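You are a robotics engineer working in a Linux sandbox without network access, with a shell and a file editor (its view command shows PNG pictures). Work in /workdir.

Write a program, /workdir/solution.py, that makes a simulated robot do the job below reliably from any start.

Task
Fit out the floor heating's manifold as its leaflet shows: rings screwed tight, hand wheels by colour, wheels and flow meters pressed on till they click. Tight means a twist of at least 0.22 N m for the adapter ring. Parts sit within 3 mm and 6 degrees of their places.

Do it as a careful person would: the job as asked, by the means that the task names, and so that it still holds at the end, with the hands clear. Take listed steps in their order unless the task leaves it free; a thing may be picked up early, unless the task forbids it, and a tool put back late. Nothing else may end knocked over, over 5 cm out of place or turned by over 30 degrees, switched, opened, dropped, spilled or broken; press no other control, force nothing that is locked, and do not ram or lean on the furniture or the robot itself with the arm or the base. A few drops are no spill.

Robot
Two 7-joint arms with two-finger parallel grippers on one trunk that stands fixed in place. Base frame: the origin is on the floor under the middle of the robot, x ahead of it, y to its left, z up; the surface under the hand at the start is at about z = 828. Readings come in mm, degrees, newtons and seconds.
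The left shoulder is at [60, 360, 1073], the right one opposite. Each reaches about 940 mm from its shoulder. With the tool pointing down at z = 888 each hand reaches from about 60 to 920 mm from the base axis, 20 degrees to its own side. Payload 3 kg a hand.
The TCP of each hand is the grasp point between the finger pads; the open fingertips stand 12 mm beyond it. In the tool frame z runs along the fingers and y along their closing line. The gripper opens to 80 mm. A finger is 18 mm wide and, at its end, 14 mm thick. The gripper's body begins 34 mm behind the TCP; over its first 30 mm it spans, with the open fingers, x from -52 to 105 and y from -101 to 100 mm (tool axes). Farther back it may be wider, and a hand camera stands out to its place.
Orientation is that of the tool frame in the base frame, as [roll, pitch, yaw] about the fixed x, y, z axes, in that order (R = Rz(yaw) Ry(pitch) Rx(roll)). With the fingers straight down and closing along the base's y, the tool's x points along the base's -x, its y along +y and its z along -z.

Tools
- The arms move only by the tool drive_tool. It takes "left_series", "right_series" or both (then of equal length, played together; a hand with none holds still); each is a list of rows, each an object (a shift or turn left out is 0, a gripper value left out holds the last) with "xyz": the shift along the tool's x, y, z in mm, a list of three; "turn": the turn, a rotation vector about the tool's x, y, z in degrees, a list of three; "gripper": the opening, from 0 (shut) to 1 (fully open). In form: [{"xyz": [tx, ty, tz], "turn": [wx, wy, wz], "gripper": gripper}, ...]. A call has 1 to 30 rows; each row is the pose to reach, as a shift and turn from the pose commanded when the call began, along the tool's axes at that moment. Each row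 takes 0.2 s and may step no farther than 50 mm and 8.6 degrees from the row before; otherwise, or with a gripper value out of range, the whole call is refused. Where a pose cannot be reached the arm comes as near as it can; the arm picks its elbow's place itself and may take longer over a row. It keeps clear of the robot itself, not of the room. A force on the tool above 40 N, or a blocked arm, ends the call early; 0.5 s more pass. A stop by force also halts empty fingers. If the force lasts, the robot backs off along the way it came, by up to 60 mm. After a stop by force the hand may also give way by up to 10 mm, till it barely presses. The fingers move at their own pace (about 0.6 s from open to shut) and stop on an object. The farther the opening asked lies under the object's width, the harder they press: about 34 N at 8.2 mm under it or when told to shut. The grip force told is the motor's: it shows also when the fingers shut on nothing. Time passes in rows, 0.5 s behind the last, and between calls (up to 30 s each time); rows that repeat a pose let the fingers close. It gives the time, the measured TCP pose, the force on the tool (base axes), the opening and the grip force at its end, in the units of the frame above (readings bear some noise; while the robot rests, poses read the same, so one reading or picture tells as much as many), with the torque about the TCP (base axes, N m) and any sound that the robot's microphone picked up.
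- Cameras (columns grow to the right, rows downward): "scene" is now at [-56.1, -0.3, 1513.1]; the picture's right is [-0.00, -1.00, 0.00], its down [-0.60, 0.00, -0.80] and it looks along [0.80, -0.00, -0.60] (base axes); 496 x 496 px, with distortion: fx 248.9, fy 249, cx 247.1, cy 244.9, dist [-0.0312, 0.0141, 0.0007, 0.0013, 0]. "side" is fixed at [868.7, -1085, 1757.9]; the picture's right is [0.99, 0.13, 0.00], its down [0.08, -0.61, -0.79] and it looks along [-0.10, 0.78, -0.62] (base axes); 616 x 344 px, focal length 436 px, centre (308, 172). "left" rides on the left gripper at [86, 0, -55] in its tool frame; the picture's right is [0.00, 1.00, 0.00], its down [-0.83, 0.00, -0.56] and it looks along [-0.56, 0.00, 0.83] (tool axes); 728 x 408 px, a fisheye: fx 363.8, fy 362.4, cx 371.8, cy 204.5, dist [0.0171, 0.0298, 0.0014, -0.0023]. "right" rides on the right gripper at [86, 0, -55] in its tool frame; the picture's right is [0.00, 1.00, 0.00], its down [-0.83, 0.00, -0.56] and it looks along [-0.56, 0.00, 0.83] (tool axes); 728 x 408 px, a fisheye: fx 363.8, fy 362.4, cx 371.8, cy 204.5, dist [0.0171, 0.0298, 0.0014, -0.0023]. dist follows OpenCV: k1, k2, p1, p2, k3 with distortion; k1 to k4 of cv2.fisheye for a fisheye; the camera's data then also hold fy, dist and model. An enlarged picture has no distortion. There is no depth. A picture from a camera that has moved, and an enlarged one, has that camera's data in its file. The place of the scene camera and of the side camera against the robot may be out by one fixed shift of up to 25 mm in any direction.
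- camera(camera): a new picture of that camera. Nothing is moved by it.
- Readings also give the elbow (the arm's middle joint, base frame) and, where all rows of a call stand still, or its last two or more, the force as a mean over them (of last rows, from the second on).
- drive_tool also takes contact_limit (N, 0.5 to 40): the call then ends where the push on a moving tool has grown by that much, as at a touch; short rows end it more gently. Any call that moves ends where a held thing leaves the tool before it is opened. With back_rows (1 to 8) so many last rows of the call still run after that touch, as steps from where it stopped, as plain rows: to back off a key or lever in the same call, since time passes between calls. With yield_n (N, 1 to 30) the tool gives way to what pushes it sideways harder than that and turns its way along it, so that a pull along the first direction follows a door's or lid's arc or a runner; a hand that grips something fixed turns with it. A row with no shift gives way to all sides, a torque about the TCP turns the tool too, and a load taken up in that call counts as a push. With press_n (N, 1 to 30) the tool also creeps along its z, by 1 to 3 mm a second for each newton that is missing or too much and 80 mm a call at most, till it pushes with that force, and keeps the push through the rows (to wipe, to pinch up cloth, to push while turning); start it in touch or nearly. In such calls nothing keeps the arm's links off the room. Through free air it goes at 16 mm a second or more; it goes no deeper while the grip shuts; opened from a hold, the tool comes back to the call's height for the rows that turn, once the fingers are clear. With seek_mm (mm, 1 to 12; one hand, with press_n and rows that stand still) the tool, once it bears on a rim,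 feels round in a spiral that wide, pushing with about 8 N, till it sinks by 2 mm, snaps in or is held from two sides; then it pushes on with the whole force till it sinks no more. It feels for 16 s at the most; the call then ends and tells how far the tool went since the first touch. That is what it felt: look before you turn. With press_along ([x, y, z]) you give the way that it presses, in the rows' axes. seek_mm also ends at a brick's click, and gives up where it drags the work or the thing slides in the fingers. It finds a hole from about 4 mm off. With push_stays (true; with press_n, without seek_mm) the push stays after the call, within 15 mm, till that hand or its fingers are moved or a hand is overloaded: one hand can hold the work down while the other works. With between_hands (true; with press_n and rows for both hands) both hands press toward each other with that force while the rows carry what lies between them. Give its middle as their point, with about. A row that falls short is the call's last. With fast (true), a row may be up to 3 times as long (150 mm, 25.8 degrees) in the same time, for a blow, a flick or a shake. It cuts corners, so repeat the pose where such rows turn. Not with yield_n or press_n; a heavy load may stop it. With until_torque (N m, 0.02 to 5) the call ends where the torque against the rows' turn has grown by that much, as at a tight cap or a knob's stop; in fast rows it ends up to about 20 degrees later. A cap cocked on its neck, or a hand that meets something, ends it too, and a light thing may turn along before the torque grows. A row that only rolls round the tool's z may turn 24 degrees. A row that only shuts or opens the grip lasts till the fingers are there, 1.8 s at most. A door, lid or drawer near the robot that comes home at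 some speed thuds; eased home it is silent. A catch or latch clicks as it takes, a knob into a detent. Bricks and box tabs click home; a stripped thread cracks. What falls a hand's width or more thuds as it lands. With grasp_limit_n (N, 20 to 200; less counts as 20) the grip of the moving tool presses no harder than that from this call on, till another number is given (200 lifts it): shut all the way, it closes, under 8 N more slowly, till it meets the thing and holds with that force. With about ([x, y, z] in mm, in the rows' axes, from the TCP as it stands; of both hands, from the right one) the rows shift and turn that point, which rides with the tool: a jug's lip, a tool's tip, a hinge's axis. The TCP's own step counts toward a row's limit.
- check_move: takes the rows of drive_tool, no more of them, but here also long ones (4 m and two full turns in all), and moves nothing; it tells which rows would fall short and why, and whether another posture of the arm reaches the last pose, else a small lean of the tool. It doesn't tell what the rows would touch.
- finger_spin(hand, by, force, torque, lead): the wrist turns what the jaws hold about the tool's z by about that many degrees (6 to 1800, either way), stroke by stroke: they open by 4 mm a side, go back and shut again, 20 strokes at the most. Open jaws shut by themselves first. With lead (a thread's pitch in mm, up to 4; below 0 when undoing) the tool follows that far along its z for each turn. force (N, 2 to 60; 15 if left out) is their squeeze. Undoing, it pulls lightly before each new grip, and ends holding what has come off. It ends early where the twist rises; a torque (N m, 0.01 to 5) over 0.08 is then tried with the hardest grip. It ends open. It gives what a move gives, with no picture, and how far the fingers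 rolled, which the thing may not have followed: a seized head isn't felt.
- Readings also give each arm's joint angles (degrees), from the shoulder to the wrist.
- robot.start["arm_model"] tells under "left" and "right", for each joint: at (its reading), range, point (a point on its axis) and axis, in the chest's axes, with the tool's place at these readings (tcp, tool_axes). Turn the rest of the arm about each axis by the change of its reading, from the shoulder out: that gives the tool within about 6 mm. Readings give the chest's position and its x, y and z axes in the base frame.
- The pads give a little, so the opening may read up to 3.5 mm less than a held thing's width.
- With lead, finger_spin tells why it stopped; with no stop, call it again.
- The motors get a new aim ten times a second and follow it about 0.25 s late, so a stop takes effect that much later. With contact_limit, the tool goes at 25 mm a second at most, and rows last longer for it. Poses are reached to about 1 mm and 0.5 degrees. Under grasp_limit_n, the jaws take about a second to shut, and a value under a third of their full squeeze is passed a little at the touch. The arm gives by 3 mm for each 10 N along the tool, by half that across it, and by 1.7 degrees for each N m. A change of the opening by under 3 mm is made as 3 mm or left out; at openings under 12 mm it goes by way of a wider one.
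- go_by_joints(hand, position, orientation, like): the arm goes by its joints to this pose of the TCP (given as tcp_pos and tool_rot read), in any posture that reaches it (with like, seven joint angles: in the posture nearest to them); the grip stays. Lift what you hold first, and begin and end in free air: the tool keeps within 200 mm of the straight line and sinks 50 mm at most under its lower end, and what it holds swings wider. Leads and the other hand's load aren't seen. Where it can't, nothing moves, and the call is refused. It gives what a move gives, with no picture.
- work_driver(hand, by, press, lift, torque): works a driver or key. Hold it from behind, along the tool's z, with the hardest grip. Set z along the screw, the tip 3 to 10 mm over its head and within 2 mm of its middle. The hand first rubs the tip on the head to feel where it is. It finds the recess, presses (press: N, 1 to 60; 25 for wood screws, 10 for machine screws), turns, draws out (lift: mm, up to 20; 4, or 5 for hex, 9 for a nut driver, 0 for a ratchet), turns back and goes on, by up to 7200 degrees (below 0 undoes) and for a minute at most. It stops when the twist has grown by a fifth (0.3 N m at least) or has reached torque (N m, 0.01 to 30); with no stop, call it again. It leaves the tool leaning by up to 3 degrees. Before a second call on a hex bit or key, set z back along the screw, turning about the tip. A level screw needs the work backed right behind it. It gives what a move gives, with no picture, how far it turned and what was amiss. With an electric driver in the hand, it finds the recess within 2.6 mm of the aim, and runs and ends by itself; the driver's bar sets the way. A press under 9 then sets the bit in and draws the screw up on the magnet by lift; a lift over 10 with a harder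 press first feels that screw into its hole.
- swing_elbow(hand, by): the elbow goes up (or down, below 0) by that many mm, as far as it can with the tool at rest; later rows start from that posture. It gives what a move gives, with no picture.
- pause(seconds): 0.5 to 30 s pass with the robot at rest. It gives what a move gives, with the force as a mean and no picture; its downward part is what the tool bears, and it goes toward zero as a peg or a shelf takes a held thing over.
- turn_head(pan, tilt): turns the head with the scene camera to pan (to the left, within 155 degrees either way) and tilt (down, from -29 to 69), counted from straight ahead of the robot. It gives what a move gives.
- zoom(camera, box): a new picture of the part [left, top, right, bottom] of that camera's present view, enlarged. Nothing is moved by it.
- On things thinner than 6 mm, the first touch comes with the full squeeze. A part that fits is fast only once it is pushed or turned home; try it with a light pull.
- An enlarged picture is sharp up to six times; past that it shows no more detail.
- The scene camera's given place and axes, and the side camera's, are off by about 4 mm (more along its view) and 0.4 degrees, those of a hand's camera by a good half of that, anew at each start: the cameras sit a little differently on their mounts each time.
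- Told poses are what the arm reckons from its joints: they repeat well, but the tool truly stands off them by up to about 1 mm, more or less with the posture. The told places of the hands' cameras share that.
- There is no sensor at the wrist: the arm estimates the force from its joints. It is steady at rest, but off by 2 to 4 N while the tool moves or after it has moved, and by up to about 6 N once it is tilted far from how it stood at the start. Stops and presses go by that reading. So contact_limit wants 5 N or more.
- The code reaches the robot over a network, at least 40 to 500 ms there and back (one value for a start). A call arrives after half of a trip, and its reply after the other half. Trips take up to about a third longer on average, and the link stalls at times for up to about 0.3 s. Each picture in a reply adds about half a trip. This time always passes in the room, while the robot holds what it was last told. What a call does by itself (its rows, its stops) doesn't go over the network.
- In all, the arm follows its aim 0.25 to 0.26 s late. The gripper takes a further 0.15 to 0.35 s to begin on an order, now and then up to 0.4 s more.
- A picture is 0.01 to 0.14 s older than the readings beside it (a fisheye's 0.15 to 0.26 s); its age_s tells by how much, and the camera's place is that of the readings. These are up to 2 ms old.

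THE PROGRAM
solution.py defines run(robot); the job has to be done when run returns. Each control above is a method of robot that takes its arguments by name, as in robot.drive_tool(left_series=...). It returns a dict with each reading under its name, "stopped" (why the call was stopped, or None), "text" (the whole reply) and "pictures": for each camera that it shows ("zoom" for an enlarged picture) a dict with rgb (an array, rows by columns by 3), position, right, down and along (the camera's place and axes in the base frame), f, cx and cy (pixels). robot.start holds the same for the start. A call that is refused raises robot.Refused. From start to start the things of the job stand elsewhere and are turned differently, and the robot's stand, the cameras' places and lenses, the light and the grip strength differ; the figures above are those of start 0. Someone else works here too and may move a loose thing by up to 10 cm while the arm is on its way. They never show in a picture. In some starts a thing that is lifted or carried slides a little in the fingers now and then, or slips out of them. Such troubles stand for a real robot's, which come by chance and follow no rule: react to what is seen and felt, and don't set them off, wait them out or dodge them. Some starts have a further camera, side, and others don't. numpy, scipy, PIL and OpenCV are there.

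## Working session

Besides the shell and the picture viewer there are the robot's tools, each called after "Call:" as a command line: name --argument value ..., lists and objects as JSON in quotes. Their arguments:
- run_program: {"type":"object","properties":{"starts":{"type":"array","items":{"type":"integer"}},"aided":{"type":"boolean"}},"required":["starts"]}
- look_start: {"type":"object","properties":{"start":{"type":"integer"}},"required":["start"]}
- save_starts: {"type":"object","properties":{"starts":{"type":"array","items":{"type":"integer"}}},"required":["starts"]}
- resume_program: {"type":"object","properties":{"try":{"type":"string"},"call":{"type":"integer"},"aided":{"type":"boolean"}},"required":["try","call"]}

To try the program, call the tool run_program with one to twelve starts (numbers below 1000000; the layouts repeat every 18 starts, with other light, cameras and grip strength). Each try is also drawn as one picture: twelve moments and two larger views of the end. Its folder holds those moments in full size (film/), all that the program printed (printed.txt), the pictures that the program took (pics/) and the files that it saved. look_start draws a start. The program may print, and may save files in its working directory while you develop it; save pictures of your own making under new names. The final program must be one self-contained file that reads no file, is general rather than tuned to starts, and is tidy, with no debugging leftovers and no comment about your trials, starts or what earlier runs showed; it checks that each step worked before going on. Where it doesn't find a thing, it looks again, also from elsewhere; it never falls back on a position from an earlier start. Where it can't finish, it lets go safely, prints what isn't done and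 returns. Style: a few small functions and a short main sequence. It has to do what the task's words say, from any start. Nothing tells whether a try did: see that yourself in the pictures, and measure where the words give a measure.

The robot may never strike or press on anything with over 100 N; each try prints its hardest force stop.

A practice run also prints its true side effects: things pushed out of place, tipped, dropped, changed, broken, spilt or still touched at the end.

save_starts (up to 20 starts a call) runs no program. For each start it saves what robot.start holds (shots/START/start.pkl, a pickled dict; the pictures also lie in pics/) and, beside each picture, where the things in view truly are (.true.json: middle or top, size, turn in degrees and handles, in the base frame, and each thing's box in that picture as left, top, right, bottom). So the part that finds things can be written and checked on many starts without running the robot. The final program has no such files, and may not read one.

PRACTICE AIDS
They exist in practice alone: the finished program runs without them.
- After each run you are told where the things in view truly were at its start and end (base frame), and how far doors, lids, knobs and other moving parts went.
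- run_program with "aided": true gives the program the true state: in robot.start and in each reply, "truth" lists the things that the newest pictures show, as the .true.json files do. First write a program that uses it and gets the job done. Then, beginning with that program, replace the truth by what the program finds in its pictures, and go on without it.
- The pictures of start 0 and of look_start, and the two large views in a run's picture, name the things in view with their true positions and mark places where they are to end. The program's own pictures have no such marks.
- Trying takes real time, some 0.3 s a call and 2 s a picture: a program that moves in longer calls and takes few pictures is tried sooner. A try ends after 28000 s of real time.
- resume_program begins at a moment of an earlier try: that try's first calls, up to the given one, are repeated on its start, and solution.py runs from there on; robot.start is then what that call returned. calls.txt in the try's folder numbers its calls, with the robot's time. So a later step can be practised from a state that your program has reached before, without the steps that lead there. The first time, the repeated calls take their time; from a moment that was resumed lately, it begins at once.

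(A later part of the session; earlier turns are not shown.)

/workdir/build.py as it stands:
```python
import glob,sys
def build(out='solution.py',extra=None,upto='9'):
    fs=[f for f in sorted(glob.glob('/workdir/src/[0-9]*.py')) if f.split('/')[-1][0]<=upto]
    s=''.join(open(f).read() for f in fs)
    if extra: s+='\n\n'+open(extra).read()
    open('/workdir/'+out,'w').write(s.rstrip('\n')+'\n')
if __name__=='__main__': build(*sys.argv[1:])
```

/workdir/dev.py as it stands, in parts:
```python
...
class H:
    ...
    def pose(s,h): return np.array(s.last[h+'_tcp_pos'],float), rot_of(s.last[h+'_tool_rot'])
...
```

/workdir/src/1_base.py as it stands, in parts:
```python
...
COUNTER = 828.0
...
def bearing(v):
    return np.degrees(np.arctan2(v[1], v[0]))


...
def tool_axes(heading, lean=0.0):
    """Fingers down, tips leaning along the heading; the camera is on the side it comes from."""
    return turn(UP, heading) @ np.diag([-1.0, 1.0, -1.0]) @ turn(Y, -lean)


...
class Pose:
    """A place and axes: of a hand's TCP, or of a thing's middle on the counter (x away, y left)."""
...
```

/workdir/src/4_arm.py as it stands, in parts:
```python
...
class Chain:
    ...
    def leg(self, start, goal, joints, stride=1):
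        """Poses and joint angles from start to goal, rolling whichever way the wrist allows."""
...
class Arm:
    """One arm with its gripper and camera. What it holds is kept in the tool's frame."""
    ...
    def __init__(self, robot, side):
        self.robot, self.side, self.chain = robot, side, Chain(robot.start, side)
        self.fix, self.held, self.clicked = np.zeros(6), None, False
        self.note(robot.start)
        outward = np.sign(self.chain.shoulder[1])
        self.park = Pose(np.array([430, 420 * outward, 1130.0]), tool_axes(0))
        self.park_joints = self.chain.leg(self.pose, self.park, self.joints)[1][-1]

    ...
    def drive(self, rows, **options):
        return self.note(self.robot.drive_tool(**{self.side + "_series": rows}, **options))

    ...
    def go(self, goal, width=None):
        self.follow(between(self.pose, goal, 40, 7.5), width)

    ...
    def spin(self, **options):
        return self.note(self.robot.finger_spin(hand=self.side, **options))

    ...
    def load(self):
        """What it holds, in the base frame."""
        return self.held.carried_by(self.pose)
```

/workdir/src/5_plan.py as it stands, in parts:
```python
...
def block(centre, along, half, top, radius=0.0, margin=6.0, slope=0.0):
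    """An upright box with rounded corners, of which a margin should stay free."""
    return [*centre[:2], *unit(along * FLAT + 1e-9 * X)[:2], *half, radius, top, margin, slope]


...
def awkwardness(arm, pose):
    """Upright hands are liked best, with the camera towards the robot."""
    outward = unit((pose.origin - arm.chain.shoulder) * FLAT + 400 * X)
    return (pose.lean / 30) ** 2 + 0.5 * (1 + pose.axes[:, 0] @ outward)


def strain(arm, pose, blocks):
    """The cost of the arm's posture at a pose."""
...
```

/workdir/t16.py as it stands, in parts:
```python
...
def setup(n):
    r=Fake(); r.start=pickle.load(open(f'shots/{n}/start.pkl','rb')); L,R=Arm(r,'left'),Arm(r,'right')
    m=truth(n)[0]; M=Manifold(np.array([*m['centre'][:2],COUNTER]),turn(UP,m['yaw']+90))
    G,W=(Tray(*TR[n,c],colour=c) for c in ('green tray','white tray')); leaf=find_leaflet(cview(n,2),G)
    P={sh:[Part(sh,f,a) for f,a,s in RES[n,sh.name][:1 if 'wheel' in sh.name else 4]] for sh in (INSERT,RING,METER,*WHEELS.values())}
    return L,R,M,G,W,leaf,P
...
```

```bash
cd /workdir; cut -c1-260 runs/019_start0/log.txt | head -150
```

```text
[   4    8] search <[711.5 -12.8 828. ] y-1.3 s1.94>
[   7   17] view_manifold <[707.  -12.1 828. ] y-1.1 s1.99>
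[  11   25] calibrate [-1.3  3.6  1.3 -0.1 -0.  -0.2] edge inf
[  13   29] search <[ 664.8 -351.6  828. ] y-8.4 s1.74>
[  16   36] view_manifold <[711.6 -12.4 828. ] y-1.3 s2.02>
[  20   43] calibrate [-1.3  1.2  0.4 -0.4 -0.1 -0.2] edge 103
[  22   47] search <[655.5 302.1 828. ] y3.2 s1.65>
[  24   49] fit valve insert 3
[  26   51]   survey val[657. 355.]t0:1.69 val[661. 280.]t0:1.65 val[724. 333.]t0:1.51 val[746. 275.]t0:1.46 ada[610. 332.]t0:2.02 ada[606. 396.]t0:2.02 ada[641. 210.]t0:1.99 ada[613. 268.]t0:1.97
[  26   51]   pick left <opt 1.2 at [723.7 333.2 869.6] h-0 lean12 span15+16>
[  28   55]     see/pick d[ 0.1 -0.6  0. ] turn 0.0 s1.59
[  32   61]     feel_to False miss [-0.1 -0.6  0.5] F[2.9 1.5 1.7]
[  36   65]     see/pick d[0.2 0.1 0. ] turn 0.0 s1.34
[  37   67]     set_jaws (0,) w14.0 F[2.5 1.  0.8]
[  38   68]   put_in left 3
[  38   68]     choose fit the valve insert <opt 0.6 at [ 751.1 -107.2  925.6] h-30 lean12 span15+10>
[  40   71]     view_manifold <[711.3 -13.3 828. ] y-1.5 s1.91>
[  40   71]     see/check_load d[ 0.5 -0.3 -0.5] turn 1.2 s1.07
[  40   71]     choose fit the valve insert <opt 0.5 at [ 750.6 -107.1  926. ] h-30 lean11 span15+10>
[  45   79]     feel_to True miss [ 0.4 -0.2  6.8] F[1.5 0.9 2.1]
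[  47   82]   set_jaws (np.float64(31.4),) w30.8 F[1.8 0.1 1. ]
[  50   86]   view_manifold <[710.8 -13.4 828. ] y-1.6 s1.91>
[  50   86]   see/confirm d[-0.6  0.7  0. ] turn 0.0 s1.42
[  50   86] fit valve insert 2
[  52   90]   survey val[657. 355.]t0:1.62 val[661. 280.]t0:1.47 val[746. 274.]t0:1.41 ada[606. 396.]t0:2.03 ada[610. 332.]t0:2.01 ada[641. 210.]t0:1.97 ada[613. 267.]t0:1.95
[  52   90]   pick left <opt 1.2 at [745.5 274.4 869.6] h-0 lean12 span15+16>
[  54   94]     see/pick d[0.7 0.8 0. ] turn 0.0 s1.63
[  58  100]     feel_to False miss [-0.  -0.1 -0.5] F[2.6 0.6 1.8]
[  60  101]     see/pick d[ 0.7 -0.2  0. ] turn 0.0 s0.95
[  61  103]     set_jaws (0,) w14.0 F[2.7 1.  1.4]
[  62  104]   put_in left 2
[  62  104]     choose fit the valve insert <opt 0.6 at [751.9 -45.6 925.6] h-20 lean12 span15+10>
[  64  107]     view_manifold <[711.  -13.4 828. ] y-1.6 s1.78>
[  64  107]     see/check_load d[ 1.1 -0.4 -0.2] turn 1.6 s0.99
[  64  107]     choose fit the valve insert <opt 0.4 at [751.5 -45.3 925.6] h-20 lean10 span15+10>
[  69  115]     feel_to True miss [ 0.8 -0.   6.9] F[0.5 0.4 1.6]
[  71  118]   set_jaws (np.float64(31.4),) w31.8 F[0.3 0.3 1.6]
[  74  122]   view_manifold <[711.1 -13.6 828. ] y-1.6 s1.89>
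[  74  122]   see/confirm d[-0.4 -0.2  0. ] turn 0.0 s1.29
[  74  122] fit valve insert 1
[  76  125]   survey val[661. 280.]t0:1.69 val[656. 355.]t0:1.64 ada[609. 332.]t0:2.05 ada[606. 396.]t0:2.03 ada[640. 210.]t0:1.97 ada[613. 268.]t0:1.96
[  76  125]   pick left <opt 1.2 at [660.8 279.9 869.6] h-0 lean12 span15+16>
[  78  129]     see/pick d[1.  0.3 0. ] turn 0.0 s1.69
[  82  135]     feel_to False miss [-0.5  0.7  0.4] F[ 0.8 -0.3 -0.9]
[  86  138]     see/pick d[ 1. -0.  0.] turn 0.0 s0.98
[  87  140]     set_jaws (0,) w14.0 F[ 1.   0.5 -0.3]
[  88  141]   put_in left 1
[  88  141]     choose fit the valve insert <opt 0.6 at [753.9  16.2 925.6] h-20 lean12 span15+10>
[  90  144]     view_manifold <[710.9 -13.2 828. ] y-1.5 s1.85>
[  90  144]     see/check_load d[-0.2  0.1  0.3] turn 0.4 s1.06
[  90  144]     choose fit the valve insert <opt 0.9 at [753.8  16.7 925.3] h-20 lean12 span15+10>
[  95  151]     feel_to True miss [ 0.2 -0.3  7.6] F[3.  0.4 0.9]
[  97  154]   set_jaws (np.float64(31.4),) w31.0 F[2.4 0.3 0.6]
[ 100  158]   view_manifold <[710.5 -13.5 828. ] y-1.6 s1.86>
[ 100  158]   see/confirm d[-0.3 -0.1  0. ] turn 0.0 s1.24
[ 100  158] fit valve insert 0
[ 102  162]   survey val[656. 355.]t0:1.60 ada[606. 396.]t0:2.04 ada[610. 332.]t0:2.04 ada[613. 268.]t0:1.97 ada[641. 210.]t0:1.93
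[ 102  162]   pick left <opt 1.3 at [656.4 355.2 869.6] h36 lean12 span15+16>
[ 104  165]     see/pick d[0.4 0.7 0. ] turn 0.0 s1.65
[ 107  170]     feel_to False miss [ 0.4 -0.2  0.5] F[ 1.1 -0.9  0.4]
[ 111  174]     see/pick d[ 0.6 -0.4  0. ] turn 0.0 s1.19
[ 112  176]     set_jaws (0,) w14.0 F[ 1.9  1.6 -0.5]
[ 113  177]   put_in left 0
[ 113  177]     choose fit the valve insert <opt 0.6 at [755.   78.3 925.6] h-10 lean12 span15+10>
[ 115  180]     view_manifold <[710.6 -13.4 828. ] y-1.5 s1.71>
[ 115  180]     see/check_load d[ 0.7 -0.1 -0.2] turn 0.3 s0.88
[ 115  180]     choose fit the valve insert <opt 0.6 at [754.2  78.6 925.7] h-10 lean12 span15+10>
[ 120  188]     feel_to True miss [ 0.1 -0.1  7. ] F[3.8 0.9 2. ]
[ 122  190]   set_jaws (np.float64(31.4),) w30.8 F[3.6 0.3 0. ]
[ 125  194]   view_manifold <[710.6 -14.1 828. ] y-1.5 s1.81>
[ 125  194]   see/confirm d[ 0.2 -0.5  0. ] turn 0.0 s1.26
[ 125  194] fit adapter ring 3
[ 127  197]   survey ada[610. 332.]t0:2.03 ada[606. 396.]t0:1.98 ada[641. 210.]t0:1.97 ada[613. 268.]t0:1.97
[ 127  197]   pick left <opt 0.3 at [609.7 331.9 848.6] h-0 lean12 span35+16>
[ 129  201]     see/pick d[-0.2 -0.2  0. ] turn 0.0 s1.84
[ 133  208]     feel_to False miss [-0.2 -0.4 -1.4] F[2.9 1.4 1.1]
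[ 137  211]     see/pick d[-0.7 -1.1  0. ] turn 0.0 s1.59
[ 138  213]     set_jaws (0,) w34.4 F[2.1 0.  0.4]
[ 139  214]   put_in left 3
[ 139  214]     choose fit the adapter ring <opt 0.2 at [ 750.2 -108.1  920.6] h-30 lean12 span35+10>
[ 141  218]     view_manifold <[710.6 -13.1 828. ] y-1.6 s1.77>
[ 141  218]     see/check_load d[ 0.1 -0.1  0.8] turn 1.3 s1.88
[ 141  218]     choose fit the adapter ring <opt 0.2 at [ 750.  -107.2  919.8] h-20 lean13 span35+10>
[ 146  225]     feel_to True miss [ 0.1 -0.3  7.9] F[2.7 0.7 1. ]
[ 148  228]   set_jaws (np.float64(51.2),) w51.4 F[2.5 1.3 0.1]
[ 151  231]   view_manifold <[711.2 -13.8 828. ] y-1.6 s1.71>
[ 151  231]   see/confirm d[ 1.4 -0.8  0. ] turn 0.0 s1.63
[ 151  231] fit adapter ring 2
[ 153  235]   survey ada[606. 396.]t0:2.03 ada[641. 210.]t0:1.99 ada[613. 268.]t0:1.96
[ 153  235]   pick left <opt 0.4 at [612.9 267.7 848.6] h-12 lean12 span35+16>
[ 155  239]     see/pick d[-0.1  0.1  0. ] turn 0.0 s1.87
[ 159  246]     feel_to False miss [-0.5  0.   0.2] F[1.3 0.1 1.8]
[ 161  247]     see/pick d[ 1.3 -0.4  0. ] turn 0.0 s1.74
[ 162  249]     set_jaws (0,) w35.2 F[ 1.7 -0.3  2. ]
[ 163  250]   put_in left 2
[ 163  250]     choose fit the adapter ring <opt 0.2 at [752.3 -46.  920.6] h-30 lean12 span35+10>
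[ 165  253]     view_manifold <[710.2 -13.6 828. ] y-1.6 s1.63>
[ 165  253]     see/check_load d[ 0.2 -0.1  0.8] turn 1.2 s1.71
[ 165  253]     choose fit the adapter ring <opt 0.2 at [751.1 -45.6 919.8] h-30 lean13 span35+10>
[ 170  261]     feel_to True miss [-0.2 -0.1  7.9] F[ 2.6 -1.  -2.3]
[ 172  263]   set_jaws (np.float64(51.2),) w51.2 F[ 2.2 -0.3  0.6]
[ 175  267]   view_manifold <[711.  -14.2 828. ] y-1.7 s1.70>
[ 175  267]   see/confirm d[ 0.3 -0.2  0. ] turn 0.0 s1.60
[ 175  267] fit adapter ring 1
[ 177  271]   survey ada[606. 396.]t0:2.06 ada[641. 210.]t0:1.92
[ 177  271]   pick left <opt 0.1 at [640.9 210.4 847. ] h-48 lean0 span35+16>
[ 179  275]     see/pick d[ 0.3 -0.1  0. ] turn 0.0 s2.04
[ 183  281]     feel_to False miss [0.6 0.1 0.3] F[-0.1 -0.8 -0.7]
[ 187  284]     see/pick d[ 0.  -0.7  0. ] turn 0.0 s1.73
[ 188  286]     set_jaws (0,) w35.2 F[1.3 1.7 0. ]
[ 189  288]   put_in left 1
[ 189  288]     choose fit the adapter ring <opt 0.0 at [753.9  15.6 919. ] h-20 lean0 span35+10>
[ 191  290]     view_manifold <[710.4 -14.  828. ] y-1.7 s1.63>
[ 191  290]     see/check_load d[ 1.1 -0.4 -0. ] turn 1.9 s1.51
[ 191  290]     choose fit the adapter ring <opt 0.0 at [751.9  16.2 919. ] h-20 lean2 span35+10>
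[ 196  297]     feel_to True miss [-0.3  0.4  7.7] F[1.9 0.4 1. ]
[ 198  299]   set_jaws (np.float64(51.2),) w51.2 F[1.4 0.5 1.5]
[ 201  303]   view_manifold <[710.2 -13.8 828. ] y-1.6 s1.64>
[ 201  303]   see/confirm d[-0.1 -0.5  0. ] turn 0.0 s1.58
[ 201  303] fit adapter ring 0
[ 203  307]   survey ada[606. 396.]t0:2.04
[ 203  307]   pick left <opt 0.3 at [606.1 395.9 847. ] h72 lean0 span35+16>
[ 205  311]     see/pick d[ 0.4 -0.3  0. ] turn 0.0 s1.85
[ 209  317]     feel_to False miss [-0.  -0.3  0. ] F[ 0.9 -0.7 -0.2]
[ 211  318]     see/pick d[0.  0.2 0. ] turn 0.0 s1.44
[ 212  320]     set_jaws (0,) w35.2 F[ 1.3 -0.5 -0.7]
[ 213  322]   put_in left 0
[ 213  322]     choose fit the adapter ring <opt 0.0 at [754.8  77.9 919. ] h-10 lean0 span35+10>
[ 215  325]     view_manifold <[710.4 -14.2 828. ] y-1.5 s1.60>
[ 215  325]     see/check_load d[ 0.8 -0.1  0.6] turn 1.9 s1.55
[ 215  325]     choose fit the adapter ring <opt 0.0 at [753.9  77.9 918.4] h-10 lean2 span35+10>
[ 220  332]     feel_to True miss [0.2 0.2 8.2] F[1.6 0.4 0.4]
[ 222  334]   set_jaws (np.float64(51.2),) w51.4 F[1.5 1.3 0. ]
[ 225  338]   view_manifold <[710.3 -14.1 828. ] y-1.6 s1.61>
[ 225  338]   see/confirm d[-0.2  0.   0. ] turn 0.0 s1.57
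[ 225  338] screw_tight 0
[ 227  340]   view_manifold <[710.4 -14.  828. ] y-1.6 s1.61>
[ 227  340]   choose screw the ring <opt 0.2 at [754.9  77.8 919. ] h-0 lean0 span35+10>
[ 231  346]   feel_to False miss [-0.4  0.1 -0.7] F[ 2.   1.1 -0.3]
[ 235  425]   * finger_spin [754.0, 77.8, 915.2] [180.0, -0.3, 35.2] F [0.4, 0.6, 0.1] M [0.11, -0.03, -0.12] w 54.8 g 0.2 the twist at the wrist rose to the torque asked for ['fingers rolled: 1081.0', 'strokes: 8']
[ 236  426]   set_jaws (0, 30) w34.6 F[ 1.7 -0.2  0.1]
[ 237  429]   * drive_tool [754.1, 78.0, 915.4] [-179.8, 0.0, -4.0] F [0.5, 0.7, 0.5] M [-0.14, -0.02, 0.18] w 34.8 g 30.9  []
[ 238  431]   set_jaws (50,) w49.6 F[0.4 0.9 0.5]
[ 239  432] screw_tight 1
[ 243  444]   view_manifold <[710.  -13.5 828. ] y-1.5 s1.60>
[ 243  444]   choose screw the ring <opt 0.2 at [752.8  16.5 919. ] h20 lean0 span35+10>
[ 248  452]   feel_to False miss [-0.3  0.5 -0.7] F[-1.3 -0.4  3.1]
[ 252  522]   * finger_spin [752.8, 16.5, 914.6] [-179.3, 0.1, 108.9] F [-0.2, -1.4, 0.7] M [0.1, 0.01, -0.14] w 54.2 g 0.2  ['fingers rolled: 990.0', 'strokes: 7']
[ 253  524]   set_jaws (0, 30) w35.2 F[-2.5 -2.7  0.8]
[ 254  527]   * drive_tool [752.3, 15.6, 914.4] [-179.8, 0.1, 70.5] F [5.5, 1.6, 1.4] M [0.15, 0.04, -0.01] w 34.8 g 28.8  []
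```

```bash
cd /workdir && cat > t19.py <<'E'
from t16 import *
L,R,M,G,W,leaf,P=setup(0)
B=np.array([block(np.zeros(3),X,(2000,2000),COUNTER,margin=2)])
for arm in (L,R):
  print(arm.park_joints)
  for z in (919,984):
    for h in (-20,0,20,108):
        p=Pose(np.array([752.8,16.5,z]),tool_axes(h)); leg=arm.chain.leg(arm.park,p,arm.park_joints,4)
        print(arm.side,z,h,round(awkwardness(arm,p),2),round(strain(arm,p,B),2),leg and leg[1][-1])
E
python3 t19.py
cat > solution.py <<'E'
def run(robot):
    r=robot.start; print(r['text'])
    for k in range(3):
        r=robot.drive_tool(right_series=[dict(xyz=[0,0,-22])]*2); print([r[k] for k in ('right_tcp_pos','right_tool_rot','right_joint angles','right_elbow','right_force','stopped')])
    print(robot.check_move(right_series=[dict(xyz=[0,0,-40]),dict(xyz=[0,0,-140])])['text'])
E
```

```text
[  3.78 -33.78 -10.99 141.82  -6.41  71.57  -3.35]
left 919 -20 0.0 0.0 [23.99 52.04  3.98 61.39 -3.41 66.66  7.79]
left 919 0 0.02 0.0 [23.64 52.06  4.56 61.39 -3.91 66.68 28.  ]
left 919 20 0.1 0.0 [23.33 52.07  5.09 61.4  -4.37 66.69 48.19]
left 919 108 0.79 4.0 [ 58.97  74.17 -71.94  57.63  66.93  83.88 113.  ]
left 984 -20 0.0 0.0 [23.86 49.23  4.47 56.79 -3.52 74.08  7.75]
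left 984 0 0.02 0.0 [23.37 49.27  5.34 56.78 -4.2  74.11 28.02]
left 984 20 0.1 0.0 [22.93 49.29  6.13 56.79 -4.83 74.12 48.27]
left 984 108 0.79 4.06 [ 58.3   78.89 -89.92  52.68  81.11  96.59 113.  ]
[ -1.25 -33.36  -6.76 141.87  -3.92  71.35  -5.64]
right 919 -20 0.11 0.0 [22.83 57.49 11.   52.3  -9.81 70.94 52.04]
right 919 0 0.03 0.0 [23.01 57.47 10.64 52.29 -9.49 70.93 31.92]
right 919 20 0.0 0.0 [23.24 57.42 10.18 52.31 -9.08 70.89 11.77]
right 919 108 0.49 0.0 [ 24.    57.59   8.78  51.83  -7.84  71.05 -76.7 ]
right 984 -20 0.11 0.36 [ 22.98  56.18  12.2   45.17 -10.29  79.41  51.76]
right 984 0 0.03 0.36 [23.24 56.14 11.61 45.19 -9.79 79.38 31.61]
right 984 20 0.0 0.36 [23.56 56.08 10.9  45.2  -9.19 79.34 11.42]
right 984 108 0.49 0.35 [ 24.64  55.91   8.5   45.26  -7.16  79.21 -77.22]
```

View /workdir/runs/019_start0/film.png

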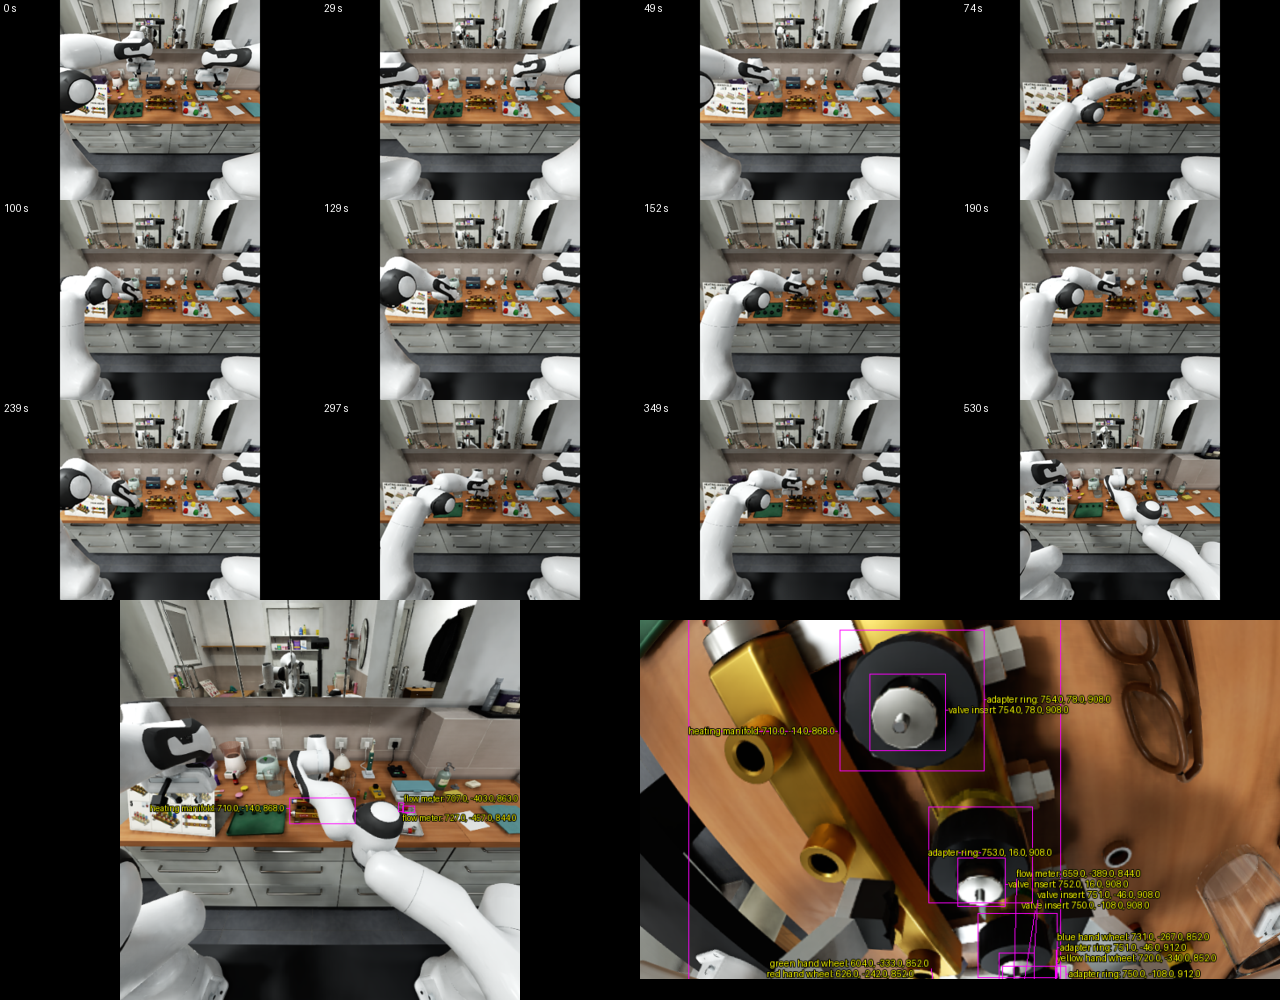

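```bash
cd /workdir && sed -i 's/self.chain.leg(self.pose, self.park, self.joints)\[1\]\[-1\]/self.chain.leg(self.chain.tool, self.park, self.chain.rest)[1][-1]/' src/4_arm.py && cat > exp.py <<'E'
import pickle
np.set_printoptions(precision=2, suppress=True, linewidth=200)
def run(robot):
    m=pickle.load(open('/workdir/shots/0/start.pkl','rb')); robot.start={**m,**robot.start}
    A=Arm(robot,'left'); p=A.pose.origin.copy(); print(p,A.joints)
    def show(t,r): print(t,r['clock'],A.pose.origin,round(bearing(-A.pose.axes[:,0]),1),'F',A.force,'M',r['left_moment'],A.width,r['left_grip_force'],(r['stopped'] or '')[-90:],'crack' in r['text'])
    def roll(a): 
        n=int(abs(a)/23)+1; return [{'turn':[0,0,a*k/n]} for k in range(1,n+1)]
    tight=0
    for k in range(15):
        back=bearing(-A.pose.axes[:,0])-50
        rows=roll(back); 
        r=A.drive([{'gripper':46/80}]+rows+[rows[-1],{**rows[-1],'gripper':0}],grasp_limit_n=30); show(' shut',r)
        rows=roll(100); 
        for i,row in enumerate(rows): row['xyz']=[0,0,.42*(i+1)/len(rows)]
        r=A.drive(rows,until_torque=.25); show(f'turn{k}',r)
        tight+=bool(r['stopped'])
        if tight==2: break
    r=A.drive([{'gripper':46/80}]); show('open',r)
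    print(A.joints)
    A.go(Pose(A.pose.origin,tool_axes(50)))
    r=A.spin(by=100,force=20,torque=.3,lead=1.5); show('spin',r); print(r['text'][-60:])
E
python3 build.py solution.py exp.py
```

```text
(no output)
```

Call:
resume_program --try "runs/019_start0" --call 234

```text
start 0: the program ran to its end; ended at 370 s after 7 calls; force stops 0; side effects: none; picture: runs/020_start0/film.png
truly, at the start (base frame, mm): heating manifold middle [711.0, -13.0, 868.0], turned -91.0 degrees; valve insert middle [662.0, 281.0, 852.0], turned 93.0 degrees; valve insert middle [724.0, 333.0, 852.0], turned -8.0 degrees; valve insert middle [746.0, 276.0, 852.0], turned 138.0 degrees; valve insert middle [656.0, 356.0, 852.0], turned 167.0 degrees; adapter ring middle [606.0, 396.0, 840.0], turned -87.0 degrees; red hand wheel middle [626.0, -242.0, 852.0], turned 3.0 degrees; flow meter middle [707.0, -403.0, 863.0], turned -98.0 degrees; adapter ring middle [610.0, 332.0, 840.0], turned -87.0 degrees; yellow hand wheel middle [720.0, -340.0, 852.0], turned -98.0 degrees; flow meter middle [727.0, -457.0, 844.0], turned -114.0 degrees; adapter ring middle [613.0, 268.0, 840.0], turned -87.0 degrees; green hand wheel middle [604.0, -333.0, 852.0], turned -81.0 degrees; flow meter middle [659.0, -389.0, 844.0], turned 113.0 degrees; adapter ring middle [641.0, 211.0, 840.0], turned -2.0 degrees; blue hand wheel middle [731.0, -267.0, 852.0], turned -98.0 degrees
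truly, at the end (base frame, mm): heating manifold middle [710.0, -14.0, 868.0], turned -91.0 degrees; valve insert middle [753.0, 16.0, 908.0], turned 73.0 degrees; valve insert middle [750.0, -107.0, 908.0], turned -40.0 degrees; valve insert middle [752.0, -45.0, 908.0], turned 117.0 degrees; valve insert middle [755.0, 78.0, 908.0], turned 121.0 degrees; adapter ring middle [755.0, 78.0, 912.0], turned -8.0 degrees; red hand wheel middle [626.0, -242.0, 852.0], turned 3.0 degrees; flow meter middle [707.0, -403.0, 863.0], turned -98.0 degrees; adapter ring middle [750.0, -108.0, 912.0], turned -108.0 degrees; yellow hand wheel middle [720.0, -340.0, 852.0], turned -98.0 degrees; flow meter middle [727.0, -457.0, 844.0], turned -114.0 degrees; adapter ring middle [752.0, -46.0, 912.0], turned -103.0 degrees; green hand wheel middle [604.0, -333.0, 852.0], turned -81.0 degrees; flow meter middle [659.0, -389.0, 844.0], turned 113.0 degrees; adapter ring middle [753.0, 16.0, 912.0], turned 29.0 degrees; blue hand wheel middle [731.0, -267.0, 852.0], turned -98.0 degrees
[755.   78.  918.4] [21.9 46.2  0.3 71.7 -0.2 62.4 22.1]
 shut 352.6 [754.8  78.1 918.5] 50.0 F [-2.1  3.4 -0.7] M [-0.08, 0.4, -0.14] 34.4 30.4  False
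turn0 354.7 [754.8  77.7 918.2] -28.3 F [ 1.5  0.8 -0.6] M [0.19, 0.33, -0.12] 34.4 30.9 eft hand): the torque grew by the amount asked; the commanded pose is now the measured one False
 shut 358.0 [754.8  78.1 918.1] 49.9 F [1.8 0.6 1. ] M [0.1, 0.35, -0.15] 35.2 30.4  False
turn1 359.3 [754.8  78.  918. ] 21.1 F [1.8 0.8 0.3] M [0.13, 0.33, -0.1] 35.2 30.0 eft hand): the torque grew by the amount asked; the commanded pose is now the measured one False
open 360.5 [754.8  78.  918. ] 21.0 F [1.9 0.4 0.3] M [0.17, 0.36, -0.13] 46.2 0.0  False
[23.9 45.9 -2.7 72.3  2.2 61.8 42. ]
spin 370.1 [754.7  77.8 918.1] -49.9 F [1.3 1.7 0. ] M [0.03, -0.01, -0.18] 54.4 0.0  False
ead pan, tilt: [-0.1, 37.0]
fingers rolled: 100.0
strokes: 2
```

```bash
cd /workdir && cat > exp.py <<'E'
import pickle
np.set_printoptions(precision=2, suppress=True, linewidth=200)
def run(robot):
    m=pickle.load(open('/workdir/shots/0/start.pkl','rb')); robot.start={**m,**robot.start}
    A=Arm(robot,'left'); p=A.pose.origin.copy(); print(p,A.joints)
    def show(t,r): print(t,r['clock'],A.pose.origin[2],round(bearing(-A.pose.axes[:,0]),1),'F',A.force,'M',r['left_moment'][2],A.width,r['left_grip_force'],(r['stopped'] or '')[-90:],'crack' in r['text'])
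    def roll(a): 
        n=int(abs(a)/23)+1; return [{'turn':[0,0,a*k/n]} for k in range(1,n+1)]
    for k in range(15):
        back=bearing(-A.pose.axes[:,0])-50
        rows=roll(back); 
        r=A.drive([{'gripper':46/80}]+rows+[rows[-1],{**rows[-1],'gripper':0}],grasp_limit_n=20 if k<13 else 30)
        rows=roll(100); 
        for i,row in enumerate(rows): row['xyz']=[0,0,.42*(i+1)/len(rows)*(k<11)]
        r=A.drive(rows+rows[-1:]); show(f'turn{k}',r)
        if k>9: print('   ',[t['yaw'] for t in robot.camera(camera='left')['truth'] if 'ring' in t['name'] and t['centre'][1]>60])
    r=A.drive([{'gripper':46/80}]); show('open',r)
E
python3 build.py solution.py exp.py
```

```text
(no output)
```

Call:
resume_program --try "runs/019_start0" --call 234 --aided true

```text
start 0: the program ran to its end; ended at 438 s after 36 calls; force stops 0; side effects: none; picture: runs/021_start0/film.png
truly, at the start (base frame, mm): heating manifold middle [711.0, -13.0, 868.0], turned -91.0 degrees; valve insert middle [662.0, 281.0, 852.0], turned 93.0 degrees; valve insert middle [724.0, 333.0, 852.0], turned -8.0 degrees; valve insert middle [746.0, 276.0, 852.0], turned 138.0 degrees; valve insert middle [656.0, 356.0, 852.0], turned 167.0 degrees; adapter ring middle [606.0, 396.0, 840.0], turned -87.0 degrees; red hand wheel middle [626.0, -242.0, 852.0], turned 3.0 degrees; flow meter middle [707.0, -403.0, 863.0], turned -98.0 degrees; adapter ring middle [610.0, 332.0, 840.0], turned -87.0 degrees; yellow hand wheel middle [720.0, -340.0, 852.0], turned -98.0 degrees; flow meter middle [727.0, -457.0, 844.0], turned -114.0 degrees; adapter ring middle [613.0, 268.0, 840.0], turned -87.0 degrees; green hand wheel middle [604.0, -333.0, 852.0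], turned -81.0 degrees; flow meter middle [659.0, -389.0, 844.0], turned 113.0 degrees; adapter ring middle [641.0, 211.0, 840.0], turned -2.0 degrees; blue hand wheel middle [731.0, -267.0, 852.0], turned -98.0 degrees
truly, at the end (base frame, mm): heating manifold middle [711.0, -13.0, 868.0], turned -92.0 degrees; valve insert middle [754.0, 17.0, 908.0], turned 73.0 degrees; valve insert middle [752.0, -45.0, 908.0], turned 117.0 degrees; valve insert middle [756.0, 79.0, 908.0], turned 121.0 degrees; adapter ring middle [756.0, 79.0, 908.0], turned 178.0 degrees; red hand wheel middle [626.0, -242.0, 852.0], turned 3.0 degrees; flow meter middle [707.0, -403.0, 863.0], turned -98.0 degrees; adapter ring middle [750.0, -107.0, 912.0], turned -108.0 degrees; yellow hand wheel middle [720.0, -340.0, 852.0], turned -98.0 degrees; flow meter middle [727.0, -457.0, 844.0], turned -114.0 degrees; adapter ring middle [752.0, -45.0, 912.0], turned -104.0 degrees; green hand wheel middle [604.0, -333.0, 852.0], turned -81.0 degrees; flow meter middle [659.0, -389.0, 844.0], turned 113.0 degrees; adapter ring middle [754.0, 17.0, 912.0], turned 29.0 degrees; blue hand wheel middle [731.0, -267.0, 852.0], turned -98.0 degrees; flow meter middle [575.0, -399.0, 844.0], turned 76.0 degrees
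[755.   78.  918.4] [21.9 46.2  0.3 71.7 -0.2 62.4 22.1]
turn0 354.7 918.9 -50.3 F [0.2 0.6 1.9] M -0.06 34.6 20.2  False
turn1 360.6 918.0 -49.7 F [ 2.   0.6 -0.2] M -0.19 35.6 19.8  False
turn2 366.0 917.4 -50.0 F [ 2.   0.4 -0.9] M -0.07 35.4 19.8  False
turn3 371.2 917.1 -49.8 F [-2.2  0.1 -0.9] M -0.3 34.6 20.1  False
turn4 377.6 916.0 -50.2 F [2.5 1.8 1.8] M -0.23 35.6 20.4  False
turn5 383.7 917.1 -50.3 F [-2.4  2.7  1.5] M -0.1 35.4 19.9  False
turn6 389.5 915.9 -50.1 F [-1.   2.3 -0.2] M -0.11 34.6 20.2  False
turn7 395.4 916.0 -49.6 F [1.5 1.8 0.5] M -0.05 35.6 20.2  False
turn8 401.0 914.9 -50.3 F [-1.9 -0.4 -0.2] M -0.19 35.4 19.4  False
turn9 406.6 914.5 -50.0 F [ 1.8  2.6 -1.1] M -0.16 34.6 19.8  False
turn10 412.5 914.3 -49.4 F [-3.8  3.4 -0.2] M -0.13 34.6 19.9  False
    [-169.0]
turn11 418.9 914.4 -50.2 F [ 1.1  1.5 -1.1] M -0.16 35.2 18.3  False
    [-175.0]
turn12 424.6 914.3 -50.2 F [ 1.8  2.5 -0.4] M -0.06 35.2 18.5  False
    [-176.0]
turn13 430.2 914.4 -49.9 F [2.9 4.2 0.8] M -0.16 35.2 30.3  False
    [-180.0]
turn14 436.0 914.5 -49.7 F [3.1 3.3 0. ] M 0.06 35.4 30.8  False
    [178.0]
open 437.5 914.3 -50.0 F [ 1.8  0.4 -0.8] M -0.16 46.2 0.0  False
```

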